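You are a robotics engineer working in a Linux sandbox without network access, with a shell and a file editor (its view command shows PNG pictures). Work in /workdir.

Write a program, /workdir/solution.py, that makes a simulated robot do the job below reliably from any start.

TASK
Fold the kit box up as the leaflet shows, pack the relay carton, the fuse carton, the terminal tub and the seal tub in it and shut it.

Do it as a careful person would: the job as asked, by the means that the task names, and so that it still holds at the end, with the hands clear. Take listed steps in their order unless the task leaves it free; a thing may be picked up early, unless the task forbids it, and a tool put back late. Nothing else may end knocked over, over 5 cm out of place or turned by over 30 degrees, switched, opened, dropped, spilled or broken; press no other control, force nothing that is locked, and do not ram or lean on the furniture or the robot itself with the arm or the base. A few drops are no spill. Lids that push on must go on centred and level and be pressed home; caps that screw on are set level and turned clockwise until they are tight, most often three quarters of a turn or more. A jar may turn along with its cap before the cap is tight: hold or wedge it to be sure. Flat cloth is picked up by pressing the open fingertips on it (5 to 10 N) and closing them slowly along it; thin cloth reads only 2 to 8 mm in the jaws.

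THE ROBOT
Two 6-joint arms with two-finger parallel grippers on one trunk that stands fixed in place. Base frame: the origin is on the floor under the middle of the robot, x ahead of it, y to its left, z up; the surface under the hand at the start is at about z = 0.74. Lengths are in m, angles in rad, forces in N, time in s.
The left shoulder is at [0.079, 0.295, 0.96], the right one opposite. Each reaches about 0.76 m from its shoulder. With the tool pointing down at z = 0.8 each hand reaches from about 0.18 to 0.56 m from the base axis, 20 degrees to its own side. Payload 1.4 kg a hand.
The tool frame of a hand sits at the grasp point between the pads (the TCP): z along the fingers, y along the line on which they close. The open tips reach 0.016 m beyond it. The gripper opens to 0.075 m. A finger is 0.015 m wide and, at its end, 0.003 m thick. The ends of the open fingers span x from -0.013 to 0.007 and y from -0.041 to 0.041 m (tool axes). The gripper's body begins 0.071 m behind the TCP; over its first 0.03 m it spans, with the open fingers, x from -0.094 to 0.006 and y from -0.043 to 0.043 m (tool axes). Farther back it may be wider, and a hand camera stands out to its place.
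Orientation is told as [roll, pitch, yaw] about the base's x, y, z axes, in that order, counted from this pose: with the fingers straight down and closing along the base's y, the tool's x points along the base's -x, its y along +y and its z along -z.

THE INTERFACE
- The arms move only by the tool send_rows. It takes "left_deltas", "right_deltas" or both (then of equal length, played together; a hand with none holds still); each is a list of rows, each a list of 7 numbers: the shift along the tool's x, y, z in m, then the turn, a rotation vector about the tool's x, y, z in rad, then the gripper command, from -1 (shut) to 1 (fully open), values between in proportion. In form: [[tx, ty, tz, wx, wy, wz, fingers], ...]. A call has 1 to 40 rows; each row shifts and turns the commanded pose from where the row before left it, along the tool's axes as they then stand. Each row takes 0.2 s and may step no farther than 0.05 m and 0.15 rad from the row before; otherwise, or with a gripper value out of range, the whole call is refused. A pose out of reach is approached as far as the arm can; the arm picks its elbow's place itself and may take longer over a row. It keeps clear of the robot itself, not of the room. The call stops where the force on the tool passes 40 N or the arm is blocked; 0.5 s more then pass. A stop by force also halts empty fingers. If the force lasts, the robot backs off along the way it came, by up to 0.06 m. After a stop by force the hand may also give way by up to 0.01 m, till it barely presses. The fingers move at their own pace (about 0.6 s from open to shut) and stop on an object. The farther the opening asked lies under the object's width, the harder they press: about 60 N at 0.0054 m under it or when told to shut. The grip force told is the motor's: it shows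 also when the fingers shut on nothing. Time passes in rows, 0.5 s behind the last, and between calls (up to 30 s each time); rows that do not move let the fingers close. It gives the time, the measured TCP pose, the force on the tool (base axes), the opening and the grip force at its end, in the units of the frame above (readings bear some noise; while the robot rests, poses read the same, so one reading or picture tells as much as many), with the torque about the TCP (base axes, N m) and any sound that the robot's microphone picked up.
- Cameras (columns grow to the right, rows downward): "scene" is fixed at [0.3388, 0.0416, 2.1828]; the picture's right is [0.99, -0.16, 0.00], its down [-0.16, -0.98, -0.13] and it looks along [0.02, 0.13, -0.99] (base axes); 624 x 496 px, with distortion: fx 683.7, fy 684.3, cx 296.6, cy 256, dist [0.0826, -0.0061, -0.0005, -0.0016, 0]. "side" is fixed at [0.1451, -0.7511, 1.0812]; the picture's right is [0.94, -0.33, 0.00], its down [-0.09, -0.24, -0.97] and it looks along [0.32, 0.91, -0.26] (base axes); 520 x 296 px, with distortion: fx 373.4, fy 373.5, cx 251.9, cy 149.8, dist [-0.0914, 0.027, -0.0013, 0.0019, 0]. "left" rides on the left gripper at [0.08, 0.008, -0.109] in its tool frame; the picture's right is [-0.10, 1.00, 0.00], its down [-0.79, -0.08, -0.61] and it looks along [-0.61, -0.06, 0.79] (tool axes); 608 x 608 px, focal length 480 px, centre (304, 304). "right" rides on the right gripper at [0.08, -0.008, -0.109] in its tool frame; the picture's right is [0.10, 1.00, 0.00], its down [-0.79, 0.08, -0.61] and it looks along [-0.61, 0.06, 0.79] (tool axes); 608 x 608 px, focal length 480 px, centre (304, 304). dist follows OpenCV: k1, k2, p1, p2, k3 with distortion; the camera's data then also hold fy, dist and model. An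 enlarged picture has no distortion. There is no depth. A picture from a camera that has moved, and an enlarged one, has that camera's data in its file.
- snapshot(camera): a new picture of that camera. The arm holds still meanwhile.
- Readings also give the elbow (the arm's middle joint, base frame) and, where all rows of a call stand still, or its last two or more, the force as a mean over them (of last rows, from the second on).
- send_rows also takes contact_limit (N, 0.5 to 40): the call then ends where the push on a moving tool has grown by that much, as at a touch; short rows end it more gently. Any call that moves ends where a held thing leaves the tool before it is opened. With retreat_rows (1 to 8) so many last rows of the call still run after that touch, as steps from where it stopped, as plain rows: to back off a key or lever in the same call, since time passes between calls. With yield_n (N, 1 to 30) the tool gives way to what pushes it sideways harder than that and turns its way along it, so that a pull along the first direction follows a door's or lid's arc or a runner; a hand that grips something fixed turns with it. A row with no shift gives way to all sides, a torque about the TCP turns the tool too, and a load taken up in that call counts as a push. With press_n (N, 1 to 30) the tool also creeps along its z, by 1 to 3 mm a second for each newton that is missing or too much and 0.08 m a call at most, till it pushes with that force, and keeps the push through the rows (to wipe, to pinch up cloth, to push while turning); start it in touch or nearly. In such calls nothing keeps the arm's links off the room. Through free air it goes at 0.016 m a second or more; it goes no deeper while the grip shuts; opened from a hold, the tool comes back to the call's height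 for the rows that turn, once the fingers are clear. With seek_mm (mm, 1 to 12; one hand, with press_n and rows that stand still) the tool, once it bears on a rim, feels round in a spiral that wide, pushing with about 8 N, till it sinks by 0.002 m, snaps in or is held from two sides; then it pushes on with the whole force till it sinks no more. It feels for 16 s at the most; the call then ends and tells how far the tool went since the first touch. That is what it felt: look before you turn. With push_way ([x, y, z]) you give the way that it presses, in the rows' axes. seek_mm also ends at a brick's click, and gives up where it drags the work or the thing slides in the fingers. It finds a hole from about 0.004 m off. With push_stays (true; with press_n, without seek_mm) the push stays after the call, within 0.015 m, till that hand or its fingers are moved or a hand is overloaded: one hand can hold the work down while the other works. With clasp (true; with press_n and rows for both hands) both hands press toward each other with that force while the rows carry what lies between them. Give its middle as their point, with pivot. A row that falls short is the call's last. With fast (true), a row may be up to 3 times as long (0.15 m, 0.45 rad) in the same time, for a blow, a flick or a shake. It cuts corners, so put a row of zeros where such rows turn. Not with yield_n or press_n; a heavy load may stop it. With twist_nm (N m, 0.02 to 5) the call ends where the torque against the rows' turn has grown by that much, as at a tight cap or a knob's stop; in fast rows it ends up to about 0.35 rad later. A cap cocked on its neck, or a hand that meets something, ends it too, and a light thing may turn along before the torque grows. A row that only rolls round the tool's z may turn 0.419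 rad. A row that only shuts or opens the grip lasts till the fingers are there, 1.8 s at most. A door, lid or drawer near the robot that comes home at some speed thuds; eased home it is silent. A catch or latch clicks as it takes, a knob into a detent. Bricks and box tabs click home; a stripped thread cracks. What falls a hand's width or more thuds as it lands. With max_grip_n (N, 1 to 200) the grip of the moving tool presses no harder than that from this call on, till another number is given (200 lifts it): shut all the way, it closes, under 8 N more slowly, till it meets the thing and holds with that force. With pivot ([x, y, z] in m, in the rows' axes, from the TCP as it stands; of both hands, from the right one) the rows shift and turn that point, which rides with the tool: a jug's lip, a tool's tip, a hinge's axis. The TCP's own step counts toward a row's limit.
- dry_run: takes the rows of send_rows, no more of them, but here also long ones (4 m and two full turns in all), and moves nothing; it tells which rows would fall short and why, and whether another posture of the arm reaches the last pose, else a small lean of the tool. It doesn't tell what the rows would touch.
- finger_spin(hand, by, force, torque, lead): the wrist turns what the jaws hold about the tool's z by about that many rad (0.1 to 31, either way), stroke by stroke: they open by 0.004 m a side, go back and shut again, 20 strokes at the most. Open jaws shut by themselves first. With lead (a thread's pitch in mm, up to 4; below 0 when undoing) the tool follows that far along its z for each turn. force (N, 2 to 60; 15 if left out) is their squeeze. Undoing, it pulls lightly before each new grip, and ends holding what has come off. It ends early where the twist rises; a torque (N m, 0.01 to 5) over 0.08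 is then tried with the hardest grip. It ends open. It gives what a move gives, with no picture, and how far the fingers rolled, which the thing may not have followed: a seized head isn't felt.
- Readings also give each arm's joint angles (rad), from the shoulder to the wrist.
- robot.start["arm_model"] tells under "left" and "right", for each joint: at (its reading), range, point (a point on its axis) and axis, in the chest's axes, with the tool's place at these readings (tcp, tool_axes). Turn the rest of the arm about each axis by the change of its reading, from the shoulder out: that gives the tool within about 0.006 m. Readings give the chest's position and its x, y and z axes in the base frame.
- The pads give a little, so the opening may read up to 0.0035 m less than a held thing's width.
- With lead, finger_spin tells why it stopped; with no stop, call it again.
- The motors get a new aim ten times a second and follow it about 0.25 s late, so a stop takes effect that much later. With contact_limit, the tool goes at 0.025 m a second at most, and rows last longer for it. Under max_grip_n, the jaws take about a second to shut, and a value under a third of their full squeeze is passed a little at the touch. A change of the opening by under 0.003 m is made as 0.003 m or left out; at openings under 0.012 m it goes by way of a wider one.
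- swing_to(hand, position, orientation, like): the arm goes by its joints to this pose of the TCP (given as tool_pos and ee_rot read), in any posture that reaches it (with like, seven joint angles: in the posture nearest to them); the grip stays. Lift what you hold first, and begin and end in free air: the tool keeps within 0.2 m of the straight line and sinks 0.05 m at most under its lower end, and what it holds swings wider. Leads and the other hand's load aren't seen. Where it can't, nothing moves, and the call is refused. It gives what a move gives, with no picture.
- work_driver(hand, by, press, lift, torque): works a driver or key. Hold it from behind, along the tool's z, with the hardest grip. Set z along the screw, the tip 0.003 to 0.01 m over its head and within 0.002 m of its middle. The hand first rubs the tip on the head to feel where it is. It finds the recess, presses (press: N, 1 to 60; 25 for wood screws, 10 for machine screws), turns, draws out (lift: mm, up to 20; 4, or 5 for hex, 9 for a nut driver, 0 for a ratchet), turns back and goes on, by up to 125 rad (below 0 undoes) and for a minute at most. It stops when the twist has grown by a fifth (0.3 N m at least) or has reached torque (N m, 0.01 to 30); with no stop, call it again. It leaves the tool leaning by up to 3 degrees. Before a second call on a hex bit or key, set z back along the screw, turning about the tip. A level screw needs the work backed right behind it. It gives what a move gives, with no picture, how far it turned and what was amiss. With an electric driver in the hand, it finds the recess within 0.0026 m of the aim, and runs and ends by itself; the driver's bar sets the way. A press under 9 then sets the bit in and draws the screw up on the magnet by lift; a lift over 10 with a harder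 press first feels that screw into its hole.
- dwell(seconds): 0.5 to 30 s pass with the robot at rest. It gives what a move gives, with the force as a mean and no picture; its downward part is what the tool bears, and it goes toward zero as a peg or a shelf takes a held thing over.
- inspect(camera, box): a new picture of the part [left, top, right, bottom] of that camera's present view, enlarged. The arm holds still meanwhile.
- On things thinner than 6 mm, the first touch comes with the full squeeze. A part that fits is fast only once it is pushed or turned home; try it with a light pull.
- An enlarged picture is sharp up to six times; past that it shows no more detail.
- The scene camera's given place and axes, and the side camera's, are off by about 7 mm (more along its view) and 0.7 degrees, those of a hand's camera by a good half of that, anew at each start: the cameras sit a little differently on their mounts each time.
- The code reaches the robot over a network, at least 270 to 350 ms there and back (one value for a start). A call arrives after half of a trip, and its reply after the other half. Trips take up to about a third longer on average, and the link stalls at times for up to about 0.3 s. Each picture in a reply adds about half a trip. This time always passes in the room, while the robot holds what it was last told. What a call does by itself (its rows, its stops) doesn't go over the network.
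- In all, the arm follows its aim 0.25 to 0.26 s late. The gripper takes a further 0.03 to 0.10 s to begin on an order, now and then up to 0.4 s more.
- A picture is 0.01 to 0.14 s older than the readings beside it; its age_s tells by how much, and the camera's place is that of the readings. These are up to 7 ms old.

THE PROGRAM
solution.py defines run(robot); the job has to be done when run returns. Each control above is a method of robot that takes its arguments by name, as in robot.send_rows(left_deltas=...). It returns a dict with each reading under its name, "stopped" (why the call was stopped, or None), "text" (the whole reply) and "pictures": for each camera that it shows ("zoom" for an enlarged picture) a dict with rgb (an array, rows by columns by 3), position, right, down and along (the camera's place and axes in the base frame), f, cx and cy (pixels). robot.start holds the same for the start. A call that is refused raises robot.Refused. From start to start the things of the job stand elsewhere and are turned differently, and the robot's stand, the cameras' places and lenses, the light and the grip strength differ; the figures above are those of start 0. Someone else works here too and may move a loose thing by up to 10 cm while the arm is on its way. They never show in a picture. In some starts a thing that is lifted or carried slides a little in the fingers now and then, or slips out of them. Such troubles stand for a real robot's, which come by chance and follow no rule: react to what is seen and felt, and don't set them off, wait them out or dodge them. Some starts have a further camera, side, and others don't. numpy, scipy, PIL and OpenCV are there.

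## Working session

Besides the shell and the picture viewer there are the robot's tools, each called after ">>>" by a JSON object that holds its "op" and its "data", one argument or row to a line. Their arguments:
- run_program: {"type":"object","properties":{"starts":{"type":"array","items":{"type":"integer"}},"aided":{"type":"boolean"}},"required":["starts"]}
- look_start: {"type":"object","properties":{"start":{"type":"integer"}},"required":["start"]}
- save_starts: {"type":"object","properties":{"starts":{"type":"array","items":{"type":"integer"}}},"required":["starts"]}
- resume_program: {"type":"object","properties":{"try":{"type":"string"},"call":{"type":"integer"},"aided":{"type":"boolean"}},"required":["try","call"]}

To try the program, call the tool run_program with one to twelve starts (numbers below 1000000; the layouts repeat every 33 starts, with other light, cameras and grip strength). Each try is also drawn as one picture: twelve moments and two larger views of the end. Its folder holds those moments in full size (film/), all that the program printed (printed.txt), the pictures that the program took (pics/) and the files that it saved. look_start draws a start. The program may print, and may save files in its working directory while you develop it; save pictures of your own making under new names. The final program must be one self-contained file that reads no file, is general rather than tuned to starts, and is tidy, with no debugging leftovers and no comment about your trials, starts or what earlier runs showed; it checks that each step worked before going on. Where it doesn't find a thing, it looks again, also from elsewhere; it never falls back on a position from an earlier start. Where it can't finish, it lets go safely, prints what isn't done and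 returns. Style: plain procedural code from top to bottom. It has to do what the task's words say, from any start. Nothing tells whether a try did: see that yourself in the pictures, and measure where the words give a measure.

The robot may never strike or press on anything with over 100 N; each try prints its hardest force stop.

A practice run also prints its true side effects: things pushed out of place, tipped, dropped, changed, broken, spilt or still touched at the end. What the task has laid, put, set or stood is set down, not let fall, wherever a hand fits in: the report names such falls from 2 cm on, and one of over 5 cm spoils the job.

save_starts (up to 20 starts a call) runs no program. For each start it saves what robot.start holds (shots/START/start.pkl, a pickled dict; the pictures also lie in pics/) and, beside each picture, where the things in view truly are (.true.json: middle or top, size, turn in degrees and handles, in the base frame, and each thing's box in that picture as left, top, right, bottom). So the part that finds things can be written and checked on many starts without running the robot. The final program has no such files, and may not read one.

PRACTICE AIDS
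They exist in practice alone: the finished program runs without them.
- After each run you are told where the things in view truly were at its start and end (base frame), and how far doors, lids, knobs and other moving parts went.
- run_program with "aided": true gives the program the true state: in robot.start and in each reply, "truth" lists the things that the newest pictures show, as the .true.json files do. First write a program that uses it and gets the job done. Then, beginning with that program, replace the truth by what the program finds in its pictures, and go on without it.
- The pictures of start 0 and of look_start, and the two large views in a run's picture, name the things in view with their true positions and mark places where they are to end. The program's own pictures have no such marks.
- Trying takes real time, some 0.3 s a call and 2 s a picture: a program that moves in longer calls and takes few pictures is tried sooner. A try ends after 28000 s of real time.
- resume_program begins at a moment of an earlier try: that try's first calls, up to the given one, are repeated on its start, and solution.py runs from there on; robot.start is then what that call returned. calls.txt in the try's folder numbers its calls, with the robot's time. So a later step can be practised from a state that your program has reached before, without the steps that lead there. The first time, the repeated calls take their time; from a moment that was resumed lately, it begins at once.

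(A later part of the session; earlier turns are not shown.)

```bash
cd /workdir; sed -n 394,424p dev/core.py; cat dev/steps.py
```

```text
                cv2.fillConvexPoly(mask, hull, 1)
                cv2.polylines(mask, [hull], True, 1, int(2 + 0.004 * picture['f'] / depth.mean()))
    return mask > 0


def sample(image, points):
    return map_coordinates(image, [points[..., 1], points[..., 0]], order=1, mode='nearest')


def card_mask(red, blue, light):
    return (red > 0.06) & (red < 0.5) & (blue < -0.15) & (blue > -0.75) & (light > 0.25)


def bench_mask(red, blue, light):
    return (abs(red + 0.25) < 0.14) & (abs(blue + 0.18) < 0.16) & (light > 0.5)


def card_edges(camera, picture, C):
    """Points, to a fraction of a pixel, where card meets bench, and the normals that point off the card."""
    image, red, blue, light = hues(camera, picture)
    card = card_mask(red, blue, light)
    warm = (cv2.GaussianBlur(red, (0, 0), 0.7) > 0).astype(np.uint8)
    ys, xs = np.nonzero(warm - cv2.erode(warm, np.array([[0, 1, 0], [1, 1, 1], [0, 1, 0]], np.uint8)))
    smooth = cv2.GaussianBlur(np.clip(red, -0.25, 0.25), (0, 0), 1.3)
    n = -unit(np.stack([cv2.Sobel(smooth, -1, 1, 0)[ys, xs], cv2.Sobel(smooth, -1, 0, 1)[ys, xs]], 1))
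    u = np.stack([xs, ys], 1) + 0.5 * n
    dull = (red < -0.08) & (np.hypot(red + 0.25, blue + 0.18) < 0.3)
    keep = ((sample(card * 1.0, u - 3 * n) > 0.5) & (sample(dull * 1.0, u + 3 * n) > 0.5) & (sample(dull * 1.0, u + 6 * n) > 0.5)
            & ~hands_mask(camera, picture, C)[ys, xs] & (u > 4).all(1) & (u < np.array(red.shape[::-1]) - 5).all(1))
    u, n = u[keep][::2], n[keep][::2]
    steps = np.arange(-3, 3.1, 0.5)
import core
from core import *

SIGN = {'left': -1, 'right': 1}
OTHER = {'left': 'right', 'right': 'left'}
UP = np.array([0, 0, 1.0])


def sin(degrees):
    return np.sin(degrees * DEG)


def cos(degrees):
    return np.cos(degrees * DEG)


def step(hand, place, stance, width=0, pad=None, force=(0, 0, 0)):
    """A step in the box's axes (mm, degrees, N) as told for the right hand; the left hand's is its mirror image.

    With pad (a bearing), the place is not the middle between the tips but the tip of the finger on that side.
    """
    R = attitude(*stance)
    aside = 0 if pad is None else np.sign(R[:, 1] @ [cos(pad), sin(pad), 0]) * width / 2
    place = np.array(place) - aside * R[:, 1]
    mirror = np.diag([SIGN[hand], 1, 1])
    return Step(at(*mirror @ place, mirror @ R @ np.diag([1, SIGN[hand], 1])), width, rz(S.x[5]) @ mirror @ force)


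def wait(seconds):
    note(S.robot.dwell(seconds=seconds))
    core.trace('wait')


def hold_floor(hand, x, y, press=16, stance=(-90, 0, 28), check=True):
    high = max(18, (present(hand).pose[2, 3] - TABLE) / MM)
    follow({hand: [step(hand, (x, y, z), stance) for z in (high, 18)]})
    if check:
        look(hand)
    follow({hand: [step(hand, (x, y, 3), stance, force=(0, 0, -f)) for f in (0, press)]}, 0.04)


def lift_hand(hand, z=85):
    M, width, _ = present(hand)
    follow({hand: [Step(M, width), Step(shifted(M, UP * max(TABLE + z * MM - M[2, 3], 0)), width)]})


def stand_by(hand):
    lift_hand(hand)
    follow({hand: [step(hand, (170, 0, 85), (-90, 0, 15))]})


def edge_point(radius, angle, bite, lean):
    """Distance out and height of a fingertip whose pad bears on the edge of a flap (mm)."""
    slope = min(lean, 90 - angle)
    return (radius * cos(angle) + 1.5 * sin(angle) - bite * sin(slope),
            1.5 + radius * sin(angle) - 1.5 * cos(angle) - bite * cos(slope))


def reached(hand):
    """Where the fingertips are, in the terms of step()."""
    return (inv(at(0, 0, 0, np.eye(3))) @ core.tip(hand))[:3, 3] / MM * [SIGN[hand], 1, 1]


def prise_side(hand, grip=13):
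    def P(x, z, force=(0, 0, 0)):
        return step(hand, (x, 0, z), (-90, 0, 6), 36, 0, force)
    follow({hand: [P(140, 70), P(137, 9)]})
    look(hand)
    follow({hand: [P(135, 0, (0, 0, -4)), P(129, 0, (-grip, 0, -4))]}, 0.03, rest=2)
    for z in range(15, 40, 3):
        follow({hand: [P(129, z, (-grip, 0, 0))]}, 0.02, rest=0)
        if reached(hand)[2] > 22:
            break
    x, _, z = reached(hand) + [18, 0, 0]
    follow({hand: [P(x, z), P(x, 62), P(142, 62), P(142, 9)]}, 0.1)


def push_side(hand):
    def P(angle, push):
        lean = np.interp(angle, (20, 90, 150), (25, 15, 5))
        out, z = edge_point(43, angle, np.interp(angle, (5, 60, 110), (3, 7, 10)), lean)
        rise = min(lean, 90 - angle)
        return step(hand, (86.5 + out, 0, max(z, 0)), (-90, 0, lean), 36, 0, (-push * cos(rise), 0, push * sin(rise)))
    follow({hand: [step(hand, (x, 0, 0), (-90, 0, 25), 36, 0, (-f, 0, -3)) for x, f in ((139, 0), (129, 7))]}, 0.03, rest=2)
    follow({hand: [P(a, np.interp(a, (20, 45, 70, 120, 135, 150), (8, 4, 3, 3, 5, 9))) for a in range(10, 151, 10)]}, 0.035)
    wait(25)
    back = [P(a, 0) for a in range(135, 65, -15)]
    follow({hand: back + [step(hand, (108, 0, 70), (-90, 0, 15), 36, 0)]}, 0.05)
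    expect(hand[0] + 'side', 85, 6)


def turn_ear(hand, end, last=132):
    """Swing the front (end -1) or back (end 1) ear inward."""
    def P(angle, z=22, push=0):
        c, s = cos(angle), sin(angle)
        stance = (min(90 - angle, 45), 10, 18) if end < 0 else (-90, -40, 20)
        return step(hand, (90 - 36 * s + 6 * c, end * (63.2 + 36 * c + 6 * s), z), stance, force=(-push * c, -push * end * s, 0))
    follow({hand: [P(-25, 80), P(-25)]})
    look(hand)
    follow({hand: [P(angle, push=1) for angle in np.linspace(0, last, 10)]}, 0.04)
    wait(10)
    follow({hand: [P(last - 30), P(last - 60), P(last - 65, 80)]}, 0.06)
    expect(hand[0] + ('fe' if end < 0 else 'be'), 82, 8)


def walls_and_ears():
    hold_floor('left', 34, 0, 20)
    prise_side('right')
    push_side('right')
    stand_by('left')
    hold_floor('right', 34, 0, 20)
    prise_side('left')
    push_side('left')
    turn_ear('left', 1)
    turn_ear('left', -1)
    stand_by('left')
    stand_by('right')
    hold_floor('left', 34, 0)
    turn_ear('right', 1)
    turn_ear('right', -1)


def stance2(camera, sideways, back):
    """A stance from a lean to the hand's own side and a lean toward the front of the box."""
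    return camera, np.arctan2(-back, sideways) / DEG, np.hypot(sideways, back)


def prise_front(hand, grip=9):
    def P(y, z, force=(0, 0, 0), lean=25, x=12):
        return step(hand, (x, y, z + 1.5), stance2(0, 15, lean), 24, -90, force)
    follow({hand: [P(-165, 60, lean=10, x=130), P(-168, 30, lean=10), P(-164, 8, lean=10)]})
    look(hand)
    follow({hand: [P(-162, 0, (0, 0, -4), 10), P(-156, 0, (0, grip, -4), 10)]}, 0.03, rest=2)
    follow({hand: [P(-156, 0, (0, grip, 0), 10), P(-154, 18, (0, grip, 1), 10)]}, 0.03, rest=10)
    follow({hand: [P(-155, 10, (0, 4, 0), 10), P(-156, 5, (0, 1, 0), 10), P(-159, 4, lean=10), P(-168, 5, lean=10)]}, 0.02)
    follow({hand: [P(-164, 0, (0, 0, -3)), P(-156, 0, (0, 6, -3))]}, 0.03, rest=2)
    follow({hand: [P(y, z, (0, f, 2.5)) for y, z, f in ((-153, 18, 6), (-146, 32, 5), (-134, 46, 4), (-118, 60, 3))]}, 0.03, rest=5)
    follow({hand: [P(-134, 46), P(-152, 30), P(-170, 20)]}, 0.03)
    expect('front', 18, 6)


def hold_side(hand, press=18):
    """Pinch a side wall, set it upright and press the box down by it."""
    def P(x, z, width, lean, push=(0, 0, 0)):
        return step(hand, (x, -3, z), stance2(-90, lean, -11), width, force=push)
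    follow({hand: [P(104, 85, 40, 10), P(94, 25, 40, 10)]})
    look(hand)
    follow({hand: [P(86.5, 10, 24, 0), P(86.5, 4, 0, 0), P(86.5, 3, 0, 0, (-2, 0, -press))]}, 0.03, rest=2)
    expect(hand[0] + 'side', 90, 2)


def roll_point(front, top, inner, bite, lean):
    """Where a fingertip bears on the outside of the inner wall near its edge, and the slope of that contact."""
    angles = np.cumsum([front, top, inner])
    slope = min(lean, 90 - angles[2])
    y = -66.5 - cos(angles) @ [43, 6.9, 39.8] - 1.5 * sin(angles[2]) + bite * sin(slope)
    z = 1.5 + sin(angles) @ [43, 6.9, 39.8] - 1.5 * cos(angles[2]) - bite * cos(slope)
    return y, z, slope


ROLL = [  # front, top, inner, lean, opening, push
    (8, 0, 0, 25, 0, 0), (16, 4, 3, 25, 0, 5), (28, 7, 6, 25, 0, 4), (42, 7, 6, 25, 0, 3), (58, 6, 5, 22, 0, 2.5),
    (75, 6, 5, 18, 14, 2.5), (90, 8, 7, 12, 24, 3), (92, 18, 14, 8, 32, 7), (92, 42, 10, 4, 36, 5), (92, 66, 9, 0, 38, 5),
    (91, 85, 12, 0, 38, 8), (91, 92, 25, 0, 35, 11), (90, 92, 45, 0, 30, 7), (90, 92, 62, 0, 24, 3), (90, 90, 75, 0, 18, 1)]


def roll_front(hand, first=0, last=99):
    path = []
    for front, top, inner, lean, width, push in ROLL[first:last]:
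        y, z, slope = roll_point(front, top, inner, 13, lean - 10)
        path.append(step(hand, (26, y - 3 * max(cos(slope), 0), max(z, 3)), stance2(0, 30 - 0.5 * lean, lean), width, 90,
                         (0, push * cos(slope), push * sin(slope))))
    follow({hand: path}, 0.04)


def lock_front(hand):
    """Squeeze the inner wall down against the front wall and press the top until the tabs click."""
    def about(z, back, width=0):
        return step(hand, (27, -60 - (z > 20) * 3, z), stance2(0, 30, back), width)

    def on_top(z, push=0):
        return step(hand, (20, -61, z), stance2(-80, 12, 5), force=(0, 0, -push))
    set_grip(hand, 0)
    for back in (3, 6, 9, 12):
        follow({hand: [about(17, back)]}, 0.03, 0.2, rest=2)
        if S.now[hand + '_gripper_width'] < 0.013:
            break
    follow({hand: [about(17, 0)]}, 0.03, 0.2)
    set_grip(hand, 30)
    follow({hand: [about(70, 0, 30), on_top(70), on_top(58)]})
    expect('front', 90, 1)
    expect('top', 76, 5)
    expect('inner', 103, 5)
    look(hand)
    follow({hand: [on_top(46), on_top(46, 12)]}, 0.03, rest=2)
    follow({hand: [on_top(47), on_top(70)]})


def on_blank(name, place, **folds):
    """A point of a panel (mm, as told on the flat blank) and the panel's axes, in the box's axes, at these folds."""
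    angles = S.x[FOLDS].copy()
    for key, degrees in folds.items():
        angles[NAMES.index(key) - 1] = degrees * DEG
    F = panel_frames(frame(p=(0, 0, CARD / 2)), angles)[NAMES.index(name)]
    return apply(F, np.array(place) * MM) / MM, F[:3, :3]


def posed(hand, place, R, width, force=(0, 0, 0)):
    mirror = np.diag([SIGN[hand], 1, 1])
    return Step(at(*mirror @ place, mirror @ R @ np.diag([1, SIGN[hand], 1])), width, rz(S.x[5]) @ mirror @ force)


def pinch(hand, name, place, bearing, camera, width, back_off=0, force=(0, 0, 0), **folds):
    """A step with the jaws about a panel's faces, the fingers pointing along a bearing of the flat blank."""
    point, axes = on_blank(name, (*place, 0), **folds)
    z = np.array([cos(bearing), sin(bearing), 0])
    x = camera * np.cross(UP, z)
    R = axes @ np.stack([x, np.cross(z, x), z], 1)
    return posed(hand, point - back_off * R[:, 2], R, width, force)


def shift_box(hand, x, y, yaw, rise):
    """Carry the pinched box to another place on the bench, ending this high (mm)."""
    grip = inv(at(0, 0, 0, np.eye(3))) @ present(hand).pose
    S.x[0], S.x[1], S.x[5] = x, y, yaw * DEG
    follow({hand: [Step(at(0, 0, rise, np.eye(3)) @ grip, 0)]}, 0.05, 0.3)


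def raise_lid(x, y, yaw):
    def wall(z, width):
        return step('left', (87, 20, z), stance2(-90, 0, 8), width)

    def under(back, lid, out=0, push=0):
        angle = back + lid
        point, _ = on_blank('lid', (96 + out, np.interp(angle, (30, 90), (168, 196)), -1.5), back=back, lid=lid)
        point += [0, 7 * sin(angle), -18 * max(cos(angle), 0)]
        point[2] = max(point[2], 2)
        return step('right', point, stance2(-90, 52, 12), 0, force=(0, -push * sin(angle), push * cos(angle)))
    follow({'left': [wall(85, 30), wall(55, 30)]})
    look('left')
    follow({'left': [wall(22, 30)]}, 0.08)
    set_grip('left', 0)
    follow({'left': [wall(57, 0)]}, 0.05)
    shift_box('left', x, y, yaw, 0)
    beside = under(0, 0, 45)
    follow({'right': [beside._replace(pose=shifted(beside.pose, UP * 0.08)), beside, under(0, 0)]}, 0.1)
    follow({'left': [wall(26, 0)]}, 0.05)
    set_grip('left', 30)
    follow({'left': [wall(70, 30)]})
    hold_floor('left', 32, -12, 18, stance2(20, 26, 14), False)
    follow({'right': [under(b, 5, 0, f) for b, f in ((10, 3), (20, 3), (35, 2), (50, 1.5), (65, 1.5), (80, 1.5), (92, 2))]}, 0.05)
    follow({'right': [under(91, a, 0, f) for a, f in ((15, 4), (28, 4), (40, 3))]}, 0.05)
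    wait(10)
    follow({'right': [under(b, a) for b, a in ((75, 30), (60, 24), (45, 15))] + [under(42, 12, 45)]}, 0.06)
    expect('back', 48, 6)
    expect('lid', 20, 6)


def sloped(slope):
    """The folds of back wall and lid when the lid is drawn from its rest to this slope."""
    extra = slope - fold('back') - fold('lid')
    return {'back': fold('back') + 0.6 * extra, 'lid': fold('lid') + 0.4 * extra}


def take_lid(hand, name, place, bearing, upright=86):
    """Put the open jaws about a panel of the leaning lid, draw the lid upright with them and shut them."""
    def P(slope, width, back_off=0):
        there, held = (pinch(hand, name, place, bearing, 1, width, **sloped(s), **{name: 0}).pose for s in (slope, upright))
        R = rz(-SIGN[hand] * 0.45 * (upright - slope) * DEG) @ held[:3, :3]
        return Step(frame(R, there[:3, 3] - back_off * MM * R[:, 2]), width)
    leaning = fold('back') + fold('lid')
    follow({hand: [P(leaning - 2, 60, 55)]})
    look(hand)
    follow({hand: [P(leaning - 2, 60), P((leaning + upright) / 2, 44), P(upright, 16)]}, 0.07)
    set_grip(hand, 0)


def on_wing(hand, wing, width=0, back_off=0):
    return pinch(hand, 'rwing', (100, 176), 204, 1, width, back_off, **sloped(86), rwing=wing)


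def on_flap(hand, width=0, back_off=0, flap=0, slope=86, place=(52, 220), bearing=215):
    return pinch(hand, 'flap', place, bearing, 1, width, back_off, **sloped(slope), flap=flap)


def astride(hand, x, front, width, push=0):
    """The jaws astride the upright lid's side edge, the front pad this far before the lid."""
    middle, _ = on_blank('lid', (x, 164, front - width / 2), **sloped(86))
    there = posed(hand, middle, np.eye(3), width, (-push, 0, 0))
    return there._replace(pose=frame(on_wing(hand, 0).pose[:3, :3], there.pose[:3, 3]))


def fold_wing(hand, last=113):
    """Twist a wing inward, then slide the jaws over the lid's edge, so that they lay it over against the lid."""
    follow({hand: [on_wing(hand, 0, 40, 45), on_wing(hand, 0, 40), on_wing(hand, 0, 14)]}, 0.08)
    set_grip(hand, 0)
    follow({hand: [on_wing(hand, a) for a in np.linspace(0, last, 9)]}, 0.05, 0.4, rest=15)
    follow({hand: [on_wing(hand, a) for a in (96, 80, 64)]}, 0.05, 0.4)
    set_grip(hand, 24)
    follow({hand: [on_wing(hand, 64, 24, 36), on_wing(hand, 34, 30, 38), astride(hand, 130, 22, 38), astride(hand, 104, 22, 38)]}, 0.08)
    settle([hand], 0.0015, 3)
    follow({hand: [astride(hand, 92, 22, 38), astride(hand, 79, 22, 38, 1.5)]}, 0.03)
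    follow({hand: [astride(hand, 70, 22, 30, 2), astride(hand, 52, 22, 26, 2), astride(hand, 52, 13.5, 15)]}, 0.03)
    wait(5)
    follow({hand: [astride(hand, 52, 38, 42), astride(hand, 100, 38, 56), astride(hand, 132, 38, 56)]}, 0.05)
    expect(hand[0] + 'wing', 93, 6)


def hand_over_flap(hand, back_off, **grasp):
    follow({hand: [on_flap(hand, 30, back_off, **grasp), on_flap(hand, 30, 0, **grasp), on_flap(hand, 14, 0, **grasp)]}, 0.08)
    set_grip(hand, 0)
    set_grip(OTHER[hand], 30)
    follow({OTHER[hand]: [on_flap(OTHER[hand], 30, 70)]}, 0.08)


def fold_flap(hand, last=120):
    def P(flap, slope, width=0, back_off=0):
        return on_flap(hand, width, back_off, flap, slope, (50, 257), 229)
    follow({hand: [P(a, np.interp(a, (0, 20, 120), (86, 80, 41))) for a in np.linspace(0, last, 12)]}, 0.05, 0.4)
    wait(8)
    follow({hand: [P(last * 0.8, 54), P(last * 0.58, 64)]}, 0.05, 0.4)
    set_grip(hand, 18)
    follow({hand: [P(last * 0.58, 64, 18, 50)]}, 0.06)
    expect('flap', 0.58 * last, 8)
    expect('back', 41, 6)
    expect('lid', 20, 6)


def fold_wings_and_flap():
    take_lid('right', 'flap', (52, 220), 215)
    lift_hand('left')
    follow({'left': [step('left', (170, 0, 100), (-60, 0, 40))]})
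    fold_wing('left')
    hand_over_flap('left', 62)
    fold_wing('right')
    hand_over_flap('right', 38, place=(50, 257), bearing=229)
    follow({'left': [step('left', (170, 0, 120), (-20, 0, 40))]})
    hold_floor('left', 36, -12, 18, stance2(20, 27, 14), False)
    fold_flap('right')


def on_lid(hand, back, lid, push=0, x=60, along=75, clear=0):
    slope = back + lid
    point, axes = on_blank('lid', (x, 109.8 + along, -1.5 - clear - np.interp(slope, (100, 180), (7, 2))), back=back, lid=lid)
    return step(hand, point, stance2(-90, np.interp(slope, (100, 180), (52, 35)), 12), force=push * axes[:, 2])


def on_corner(hand, gape, flap, wider=0, above=0, push=0):
    """The open jaws astride the fold between lid and flap, one fingertip on each."""
    folds = {'back': 90, 'lid': 90 - gape, 'flap': flap}
    upper, _ = on_blank('lid', (35, 208, -1.5), **folds)
    lower, axes = on_blank('flap', (35, 253, -1.5), **folds)
    across = upper - lower
    return step(hand, (upper + lower) / 2 + UP * above, stance2(0, 12, np.arctan2(across[2], across[1]) / DEG),
                np.linalg.norm(across) + wider, force=push * axes[:, 2] - 2 * UP * (above == 0))


def shut_lid():
    def wall(z, width, y=-63, back=0):
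        return step('left', (45, y, z), stance2(0, 12, back), width)

    def behind(y, z):
        return step('right', (50, y, z), stance2(-90, 35, 3), 0)

    def pressing(gape, width, lean, push=0):
        point, _ = on_blank('lid', (35, 208, -1.5), back=90, lid=90 - gape)
        return step('left', point, stance2(0, 12, lean), width, 90, (0, 0, -push))
    back, lid = fold('back'), fold('lid')
    follow({'left': [wall(85, 34), wall(60, 34)],
            'right': [on_lid('right', back, lid, x=140, clear=15), on_lid('right', back, lid, clear=15)]}, 0.1)
    follow({'left': [wall(32, 34)]}, 0.06)
    set_grip('left', 0)
    follow({'right': [on_lid('right', b, a, f) for b, a, f in ((back, lid, 0), (60, 22, 0.5), (75, 25, 0.8), (86, 27, 1))]}, 0.05)
    set_grip('left', 30)
    follow({'left': [wall(56, 30, back=15), wall(60, 30, -115, 15)]}, 0.1)
    follow({'right': [on_lid('right', 90, a, 2.2) for a in (36, 47, 58)]}, 0.05)
    settle(['right'], 0.003, 3)
    follow({'left': [wall(125, 40, -115, 10), on_corner('left', 32, 70, 6, 25), on_corner('left', 32, 70, 6, 4)]}, 0.1)
    follow({'left': [on_corner('left', 24, 70, 4)]}, 0.04)
    follow({'right': [on_lid('right', 90, 58, clear=15), behind(95, 80), behind(90, 20)]}, 0.1)
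    follow({'right': [behind(73, 20)]}, 0.03)
    follow({'left': [on_corner('left', 23, a, push=f) for a, f in ((80, 1), (90, 2), (100, 3), (110, 3.5))]}, 0.03)
    settle(['left'], 0.003, 2)
    follow({'left': [on_corner('left', g, a, push=3.5) for g, a in ((17, 108), (11, 104))]}, 0.03)
    follow({'left': [pressing(10, 40, 20, 2), pressing(6, 52, 8, 3), pressing(0, 52, 0, 4)]}, 0.03)
    follow({'left': [pressing(-2, 52, 0, 5)]}, 0.03)
    wait(10)
    follow({'left': [pressing(0, 52, 0), pressing(25, 52, 0)]}, 0.03)
```

```bash
cd /workdir; cat dev/items.py dev/survey.py dev/exp.py dev/dbg.py
```

```text
import core
from core import *
from steps import *

# ---------------------------------------------------------------- the things to pack

Item = collections.namedtuple('Item', 'size round hue spot')
Sighting = collections.namedtuple('Sighting', 'centre yaw size misfit')
ITEMS = {  # size (mm); hue as a range of bearings and a least distance from the bench's; place in the box (mm)
    'relay carton': Item((46, 34, 30), False, (90, 140, 0.33), (-40, 24)),
    'fuse carton': Item((55, 32, 20), False, (-90, -53, 0.6), (-38, -21)),
    'terminal tub': Item((40, 40, 26), True, (-165, -120, 0.42), (46, 22)),
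    'seal tub': Item((36, 36, 22), True, (-53, -12, 0.85), (20, -21)),
}
BEARINGS = np.stack([cos(np.arange(0, 360, 10)), sin(np.arange(0, 360, 10))], 1)


def item_points(name, centre, yaw, size):
    """Points on the edges of a thing that lies with this length, width and height."""
    if ITEMS[name].round:
        points = np.array([(*b, z) for b in BEARINGS for z in (-1, 1)])
        points = points if size == ITEMS[name].size else points[:, [0, 2, 1]]
    else:
        points = np.array([(x, y, z) for x in (-1, -0.5, 0, 0.5, 1) for y in (-1, 0, 1) for z in (-1, 1)])
    return points * size * MM / 2 @ rz(yaw).T + centre


def fit_item(name, picture, C, pixels, floor):
    """Fit a thing's outline, upright or toppled, to the hull of these pixels."""
    seen = (pixels @ BEARINGS.T).max(0) + 0.5
    middle = (pixels.max(0) + pixels.min(0)) / 2
    ray = C[:3, :3] @ np.r_[(middle - [picture['cx'], picture['cy']]) / picture['f'], 1]
    length, width, height = ITEMS[name].size
    best = Sighting(None, 0, None, np.inf)
    for size in dict.fromkeys([(length, width, height), (length, height, width), (width, height, length)]):
        z = floor + size[2] * MM / 2
        start = C[:3, 3] + ray * (z - C[2, 3]) / ray[2]
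        scale = (start - C[:3, 3]) @ C[:3, 2] / picture['f'] / MM

        def miss(v):
            outline = project(picture, C, item_points(name, [v[0], v[1], z], v[2], size))
            return ((outline @ BEARINGS.T).max(0) - seen) * scale
        for yaw in np.arange(0, 180, 45) * DEG if size[0] != size[1] else [0]:
            v = np.r_[start[:2], yaw]
            for soft in (8, 4, 2, 1, 1, 1):
                r = miss(v)
                J = np.stack([(miss(v + d) - r) / d.sum() for d in np.diag([1e-4, 1e-4, 1e-2])], 1)
                weight = 1 / (1 + (np.maximum(r, 0) / max(soft, scale)) ** 2)
                v -= np.linalg.solve((J.T * weight) @ J + np.diag([1, 1, 50]), (J.T * weight) @ r)
            misfit = np.sqrt(np.mean(np.minimum(miss(v), 6) ** 2)) + (0 if size[2] == height else 0.5 + 0.5 * scale)
            if misfit < best.misfit:
                best = Sighting(np.r_[v[:2], z], v[2], size, misfit)
    return best


def sight_item(name, camera, picture, worst=3.0):
    """Where the picture shows a thing on the bench or in the box, or None."""
    _, red, blue, light = hues(camera, picture)
    C = camera_pose(camera, picture, S.x)
    low, high, least = ITEMS[name].hue
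    bearing, strength = np.arctan2(blue + 0.18, red + 0.25) / DEG, np.hypot(blue + 0.18, red + 0.25)
    mask = ((bearing > low) & (bearing < high) & (strength > least) & (light > 0.08)).astype(np.uint8)
    pixel = picture['f'] * MM / (C[2, 3] - TABLE)
    if pixel > 1:
        mask = cv2.morphologyEx(mask, cv2.MORPH_OPEN, np.ones((3, 3)))
    ground = (bench_mask(red, blue, light) | card_mask(red, blue, light))
    count, labels = cv2.connectedComponents(cv2.dilate(mask, np.ones((int(12 * pixel) | 1,) * 2)))
    areas = np.bincount(labels[mask > 0], minlength=count)
    best = None
    for k in np.argsort(-areas)[:5]:
        if areas[k] > 40 * pixel ** 2:
            pixels = cv2.convexHull(np.argwhere((labels == k) & (mask > 0))[:, ::-1].astype(np.int32))[:, 0]
            around = (pixels.max(0) + pixels.min(0)) / 2 + 0.9 * np.ptp(pixels, axis=0).max() * BEARINGS
            found = fit_item(name, picture, C, pixels.astype(float), TABLE + 0.001)
            if found.misfit < worst and sample(ground * 1.0, around).mean() > 0.3 and np.hypot(*found.centre[:2]) < 0.95:
                best, worst = found, found.misfit
    return best


def find_item(name):
    """Look for a thing from above: where it was last seen, then all over the bench."""
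    places = [((0.43, y, TABLE), 0.3) for y in np.sign(ITEMS[name].spot[0]) * np.array([-0.3, 0, 0.3])]
    if name in S.items:
        places.insert(0, (S.items[name].centre, 0.15))
    for centre, radius in places:
        found = sight_item(name, 'scene', take_close(centre, radius))
        if found:
            S.items[name] = found
            return found
    return None


def hand_points(hand, M, width):
    """Points spread over the gripper with its fingertips at M."""
    shares = np.array([0, 0.25, 0.5])[:, None, None, None]
    lumps = [(part[None] + shares * (part[:, None] - part[None])).reshape(-1, 3) for part in gripper_parts(width * MM)]
    return apply(M @ inv(TIP), np.vstack(lumps))


def obstacles(but):
    """Points on the box and on the other things."""
    F = panel_frames(box_pose(), S.x[FOLDS])[RIM_PANEL]
    points = [np.einsum('nij,nj->ni', F[:, :3, :3], RIM_POINT) + F[:, :3, 3]]
    points = [points[0][points[0][:, 2] > TABLE + 0.008], S.stand]
    return cKDTree(np.vstack(points + [item_points(n, *s[:3]) for n, s in S.items.items() if n != but]))


def joint_room(hand, M):
    """How far (rad) the arm is from its nearest limit with the fingertips at M."""
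    q = joints_for(hand, M)
    return min((q - Q_LOW).min(), (Q_HIGH - q).min(), q[2] + 1.05)


def travel(hand, *goals, speed=0.18):
    """Go along straight lines, turning the hand the way round that the wrist allows."""
    path, before = [], present(hand)
    for goal in goals:
        A, B = joints_for(hand, before.pose), joints_for(hand, goal.pose)
        for s in (1 / 3, 2 / 3) if abs(A - B).max() > 1 else ():
            halfway = frame(fk(hand, A + s * (B - A))[:3, :3], between(before.pose, goal.pose, s)[:3, 3])
            path.append(Step(halfway, before.width + s * (goal.width - before.width)))
        path.append(goal)
        before = goal
    follow({hand: path}, speed, 0.7)


def withdraw(hand):
    """Take a hand back to the robot, out of the way and out of the view from above."""
    goal = frame(attitude(-SIGN[hand] * 110), [0.2, -SIGN[hand] * 0.31, TABLE + 0.18])
    M, width, _ = present(hand)
    if apart(M, goal)[0] > 0.01:
        travel(hand, Step(shifted(M, UP * max(TABLE + 0.1 - M[2, 3], 0)), width), Step(goal, 75))


Grasp = collections.namedtuple('Grasp', 'hand turn tilt roll')


def on_item(grasp, centre, yaw, width, height=0.0):
    """The jaws about a thing that lies here; the hand is turned from its length, then leant along and across the pads."""
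    R = attitude(yaw / DEG + grasp.turn) @ ry(-grasp.tilt * DEG) @ rx(grasp.roll * DEG)
    return Step(frame(R, np.r_[centre[:2], TABLE + 0.02 + height] + 0.016 * R[:, 2] - 0.016 * UP * (1 - cos(grasp.tilt))), width)


def awkwardness(grasp, centre, yaw, width, near):
    """A cost for the arm's limits and for what the hand would come close to."""
    low, high = (on_item(grasp, centre, yaw, width, h).pose for h in (0, 0.06))
    room = min(joint_room(grasp.hand, low), joint_room(grasp.hand, high))
    if room < 0.1:
        return np.inf
    points = hand_points(grasp.hand, low, width)
    gap = min(near.query(points, distance_upper_bound=0.02)[0].min(), points[:, 0].min() - 0.17, 0.02)
    return 200 * max(0.35 - room, 0) + 0.2 * ((0.02 - gap) / MM) ** 2


def choose_grasp(name, hands, most_tilt):
    centre, yaw, size, _ = S.items[name]
    near, best = obstacles(name), (np.inf, None)
    turns = range(0, 360, 30) if size[0] == size[1] else (0, 180)
    options = [(abs(tilt) + 3 * abs(roll) + 15 * hands.index(hand), Grasp(hand, turn, tilt, roll))
               for hand in hands for turn in turns for tilt in range(-8, most_tilt + 1, 8) for roll in (0, -8, 8)]
    for cost, grasp in sorted(options):
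        if cost < best[0]:
            best = min(best, (cost + awkwardness(grasp, centre, yaw, size[1] + 24, near), grasp), key=lambda b: b[0])
    return best[1]


def holding(hand, size):
    return abs(S.now[hand + '_gripper_width'] / MM - size[1]) < 6


def pick(name, grasp):
    """Take a thing up gently. Gives whether the hand has it."""
    hand = grasp.hand
    centre, yaw, size, _ = S.items[name]
    travel(hand, on_item(grasp, centre, yaw, 75, 0.06))
    found = sight_item(name, hand, take(hand))
    core.report(name, found)
    if not found or np.linalg.norm(found.centre - centre) > 0.025 or found.size != size:
        return False
    centre, yaw = found.centre, yaw + wrap(2 * (found.yaw - yaw)) / 2 * (size[0] != size[1])
    S.items[name] = found._replace(yaw=yaw)
    follow({hand: [on_item(grasp, centre, yaw, size[1] + 24, h) for h in (0.04, 0)]}, 0.06)
    settle([hand], 0.002, 2)
    set_grip(hand, 0, max_grip_n=8)
    wait(0.5)
    follow({hand: [on_item(grasp, centre, yaw, 0, 0.055)]}, 0.06)
    return holding(hand, size)


def put(name, grasp, centre, yaw, floor):
    """Set the held thing down and draw the hand up from it."""
    hand, size = grasp.hand, S.items[name].size
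    follow({hand: [on_item(grasp, centre, yaw, 0, floor + h) for h in (0.012, 0)]}, 0.04, rest=2)
    wide = S.now[hand + '_gripper_width'] / MM + 9
    set_grip(hand, wide, max_grip_n=200)
    follow({hand: [on_item(grasp, centre, yaw, wide, 0.07)]}, 0.06)
    S.items[name] = Sighting(np.r_[centre[:2], TABLE + floor + size[2] * MM / 2], yaw, size, 0)


def pack(name):
    find_item(name)
    core.report(name, S.items[name])
    hand = 'left' if ITEMS[name].spot[0] < 0 else 'right'
    withdraw(OTHER[hand])
    grasp = choose_grasp(name, [hand], 24)
    core.trace(str(grasp))
    if not pick(name, grasp):
        raise Unfinished(name)
    grasp = grasp._replace(roll=0)
    yaw = S.x[5] + ((180 if hand == 'left' else 0) - grasp.turn) * DEG
    beside, spot = (at(*p, 0, np.eye(3))[:3, 3] for p in ((SIGN[hand] * 140, 0), ITEMS[name].spot))
    travel(hand, *[on_item(grasp, p, yaw, 0, 0.055) for p in (beside, spot)], speed=0.12)
    look(hand)
    put(name, grasp, spot, yaw, CARD)
    follow({hand: [on_item(grasp, beside, yaw, 75, 0.08)]})
import core
from core import *


def survey(picture):
    """Find the bench's front edge and the foot of the leaflet's stand."""
    step = 0.005
    _, red, blue, light = hues('scene', picture)
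    u, X = plan_view('scene', picture, TABLE, (0.45, 0), 0.7, step)

    def plan(mask):
        return cv2.remap(mask.astype(np.float32), u, None, cv2.INTER_LINEAR) > 0.5
    bench = plan(bench_mask(red, blue, light) & (light > 0.65))
    middle = abs(X[:, 0, 1]) < 0.5
    share = bench[middle].mean(0)
    rise = np.convolve(np.minimum(share, 0.6 * share.max()), [1] * 8 + [-1] * 8, 'same') * (X[0, :, 0] < 0.45)
    S.edge = X[0, rise.argmax(), 0] - step / 2
    pale = plan((abs(red - 0.05) < 0.14) & (blue > -0.25) & (light > 1.0)) & (X[..., 0] > 0.45) & (abs(X[..., 1]) < 0.6)
    pale = cv2.morphologyEx(pale.astype(np.uint8), cv2.MORPH_CLOSE, np.ones((5, 5)))
    _, labels, stats, _ = cv2.connectedComponentsWithStats(cv2.morphologyEx(pale, cv2.MORPH_OPEN, np.ones((3, 3))))
    board = labels == 1 + stats[1:, cv2.CC_STAT_AREA].argmax()
    foot = np.array([X[row, board[row].argmax()] for row in np.nonzero(board.any(1))[0]])
    S.board = board, X
    S.foot = foot
from dbg import *
from steps import *
SG={'left':-1,'right':1}
def park(h): return Step(frame(DOWN,[0.30,-SG[h]*0.40,0.93]),75)
def margin(h,M):
    q=joints_for(h,M); bad=apart(fk(h,ik(h,M@inv(TIP))),M@inv(TIP))[0]
    return min((q-Q_LOW).min(),(Q_HIGH-q).min())-100*bad
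def calibrate(robot):
    begin(Wrap(robot))
    follow({h:[park(h)] for h in HANDS},0.22)
    p=take('scene'); log('search',search_blank(p)); absorb('scene',p,8); look('scene',3)
    for h in HANDS:
        s=SG[h]
        for k,(x,y,z,cam,to,lean) in enumerate([(60,30,130,-60,-30,15),(60,10,110,-10,-90,10),(60,40,90,-100,0,25),(100,20,50,-80,0,35),(40,60,60,-50,-60,15)]):
            if s<0: x,cam,to=-x,-180-cam,180-to
            M=at(x,y,z,attitude(cam,to,lean))
            log('margin %.2f'%margin(h,M))
            follow({h:[Step(M,75)]},0.2)
            p=take(h)
            if k<2: log('tips',absorb_fingertips(h,p),S.x[ARM[h]][LENS]*1000)
            absorb(h,p,30 if k==0 else 12,6)
        follow({h:[Step(shifted(M,[0,0,0.06]),75),park(h)]},0.22)
    save('cal')
"""development wrapper: logging, overlays, checkpoints"""
import pickle,os,time,json,sys
import core
from core import *
np.set_printoptions(precision=1,suppress=True,linewidth=190)
TRUE={'rside':'right side','lside':'left side','rfe':'right front ear','lfe':'left front ear','rbe':'right back ear','lbe':'left back ear','front':'front wall','top':'wall top','inner':'inner wall','back':'back wall','lid':'lid','rwing':'right lid wing','lwing':'left lid wing','flap':'lid flap'}
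D=types.SimpleNamespace(strict=True,n=0,truth={},seen={},f=None,t0=time.time())
def log(*a):
    if D.f is None: D.f=open('log.txt','a')
    print('[%d]'%D.n,*a,file=D.f); D.f.flush()
class Wrap:
    def __init__(s,r): s.r=r; s.start=r.start; s.Refused=r.Refused; s.see(r.start)
    def see(s,r):
        D.seen={t['name']:t for t in r.get('truth',[])} or D.seen; D.truth.update(D.seen)
    def __getattr__(s,k):
        def f(**kw):
            D.n+=1
            r=getattr(s.r,k)(**kw); s.see(r)
            if r.get('stopped'): log('STOPPED',r['stopped'])
            ex=[l for l in r['text'].split('\n') if not l.startswith(('clock','left_','right_','chest','left joints','right joints'))]
            if ex and k not in('inspect','snapshot','dry_run'): log('TEXT',str(ex)[:220])
            if k=='send_rows' and 'out of reach' in r['text'] and D.strict: raise SystemExit('short')
            return r
        return f
def tang(): return {n:D.seen['kit box '+m]['now'] for n,m in TRUE.items() if 'kit box '+m in D.seen}
def tbox():
    b=D.truth.get('kit box'); return (b['centre'],b['yaw'],b['tilt']) if b else None
def inbox(h): return inv(at(0,0,0,np.eye(3)))@tip(h)
def show(tag='',hands=HANDS):
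    log(tag,*['%s %s F%s'%(h[0],inbox(h)[:3,3]*1000,np.array(S.now[h+'_wrist_force'])) for h in hands],' '.join('%s=%.0f'%kv for kv in tang().items() if abs(kv[1])>=1),tbox())
def overlay(camera,p,x=None,k=1,edges=True):
    x=S.x if x is None else x
    im=p['rgb'][:,:,::-1].copy(); C=camera_pose(camera,p,x); F=panel_frames(box_pose(x),x[FOLDS])
    if k!=1: im=cv2.resize(im,None,fx=k,fy=k,interpolation=cv2.INTER_CUBIC)
    for i,o in enumerate(OUTLINES):
        P=apply(F[i],np.c_[o,np.zeros(len(o))])
        if ((P-C[:3,3])@C[:3,2]).min()>0.01: cv2.polylines(im,[np.round(((project(p,C,P)+0.5)*k-0.5)*16).astype(np.int32)],True,(0,255,255),1,cv2.LINE_AA,4)
    if edges:
        for u in card_edges(camera,p,C)[0]: im[int((u[1]+.5)*k),int((u[0]+.5)*k)]=(255,0,255)
    for h in HANDS:
        for s in(-1,1):
            u=project(p,C,apply(tip(h),[0.0055,s*(S.now[h+'_gripper_width']/2+.001),0])); cv2.circle(im,tuple(int(v) for v in np.clip((u+.5)*k,-999,9999)),2,(0,0,255),-1)
    return im
def state(): return {k:v for k,v in vars(S).items() if k!='robot'}
_absorb=core.absorb
def absorb_(camera,p,*a,**kw):
    os.makedirs('ov',exist_ok=True)
    st=state(); st['now']={k:v for k,v in S.now.items() if k!='pictures'}; st.pop('scene')
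    pickle.dump((camera,p,a,kw,st,dict(D.seen)),open('ov/%03d.pkl'%D.n,'wb'))
    t0={h:inbox(h)[:3,3] for h in HANDS}; t=time.process_time()
    ok=_absorb(camera,p,*a,**kw); ta=tang()
    log('look',camera,ok,'fit %.2f n %d'%S.last_fit,'%.1fs'%(time.process_time()-t),'jump',*[(inbox(h)[:3,3]-t0[h])*1000 for h in HANDS if h==camera],'box',S.x[:2]*1000,'%.1f'%(S.x[5]/DEG),tboxs()," ".join('%s=%.0f~%.0f/%s'%(n,fold(n),S.P[5+NAMES.index(n),5+NAMES.index(n)]**.5/DEG,'%.0f'%ta[n] if n in ta else '?') for n in NAMES[1:] if abs(fold(n))>1.5 or abs(ta.get(n,0))>1.5))
    cv2.imwrite('ov/%03d.jpg'%D.n,overlay(camera,p)); return ok
core.absorb=absorb=absorb_
_note=core.note
def note_(r):
    _note(r)
    if 'left_tool_pos' in r:
        with open('lag.pkl','ab') as f: pickle.dump((D.n,dict(S.aim),dict(S.q),{k:v for k,v in r.items() if k.startswith(('left_','right_','clock'))}),f)
core.note=note=note_
def save(name):
    pickle.dump((D.n,state(),D.truth),open('ck_%s.pkl'%name,'wb')); log('CHECKPOINT',name,'call',D.n,'clock',S.now['clock'],'real %.0f'%(time.time()-D.t0))
def load(robot,path):
    D.n,st,D.truth=pickle.load(open(path,'rb')); vars(S).update(st); S.robot=Wrap(robot)
    if 'grip' in st and 'width' not in st:
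        S.width={h:(g+1)*37.5 for h,g in S.grip.items()}; S.goal={h:Step(M,S.width[h],st.get('push',{}).get(h,np.zeros(3))) for h,M in S.goal.items()}
def use_truth(doubt=1.0):
    for n,a in tang().items(): expect(n,a,doubt)
def lean_of(h):
    z=-inbox(h)[:3,2]; return np.array([np.arctan2(z[0],z[2]),np.arctan2(z[1],z[2])])/DEG
def status(hands=HANDS):
    B=inv(at(0,0,0,np.eye(3)))
    return ' '.join('%s%s e%s F%s w%.0f'%(h[0].upper(),inbox(h)[:3,3]*1000,(inbox(h)[:3,3]-(B@S.goal[h].pose)[:3,3])*1000 if h in S.goal else '',(rz(S.x[5]).T@np.array(S.now[h+'_wrist_force'])).round().astype(int),S.now[h+'_gripper_width']*1000) for h in hands)+' | '+' '.join('%s=%.0f'%kv for kv in tang().items() if abs(kv[1])>=1)+' '+tboxs()
def tboxs():
    b=tbox(); return '(%.0f %.0f %.0f y%.0f t%.0f)'%(*(np.array(b[0])*1000),b[1],b[2]) if b else ''
_follow=core.follow
def follow_(paths,*a,**kw):
    r=_follow(paths,*a,**kw); log(sys._getframe(1).f_code.co_name,status(paths)); return r
core.follow=follow=follow_
def peek(tag=''):
    p=take_close(apply(box_pose(),[0,0.03,0.03]),0.2); cv2.imwrite('peek%03d.jpg'%D.n,p['rgb'][:,:,::-1]); log('peek',tag,status([]))

core.trace=lambda tag: log(tag,status([]),'t%.0f real %.0f'%(S.now['clock'],time.time()-D.t0))
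def stepwise(mod,snap=None):
    """run every step of a follow as its own call, for finer logs"""
    def f(paths,*a,**kw):
        n=max(map(len,paths.values())); name=sys._getframe(1).f_code.co_name
        for k in range(n):
            r=_follow({h:[p[min(k,len(p)-1)]] for h,p in paths.items()},*a,**kw); log(name,k,status(paths))
        if snap: cv2.imwrite('side%03d.jpg'%D.n,take(snap)['rgb'][:,:,::-1])
        return r
    mod.follow=f
def report(name,f):
    t=D.truth.get(name)
    log('ITEM',name,None if f is None else '%s y%.0f %s m%.1f'%(f.centre*1000,f.yaw/DEG,f.size,f.misfit),'true',t and (t['centre'],t['yaw'],t['tilt']))
core.report=report

_settle=core.settle
def settle_(hands,*a,**kw):
    r=_settle(hands,*a,**kw); log('settle',status(hands)); return r
core.settle=settle=settle_
```

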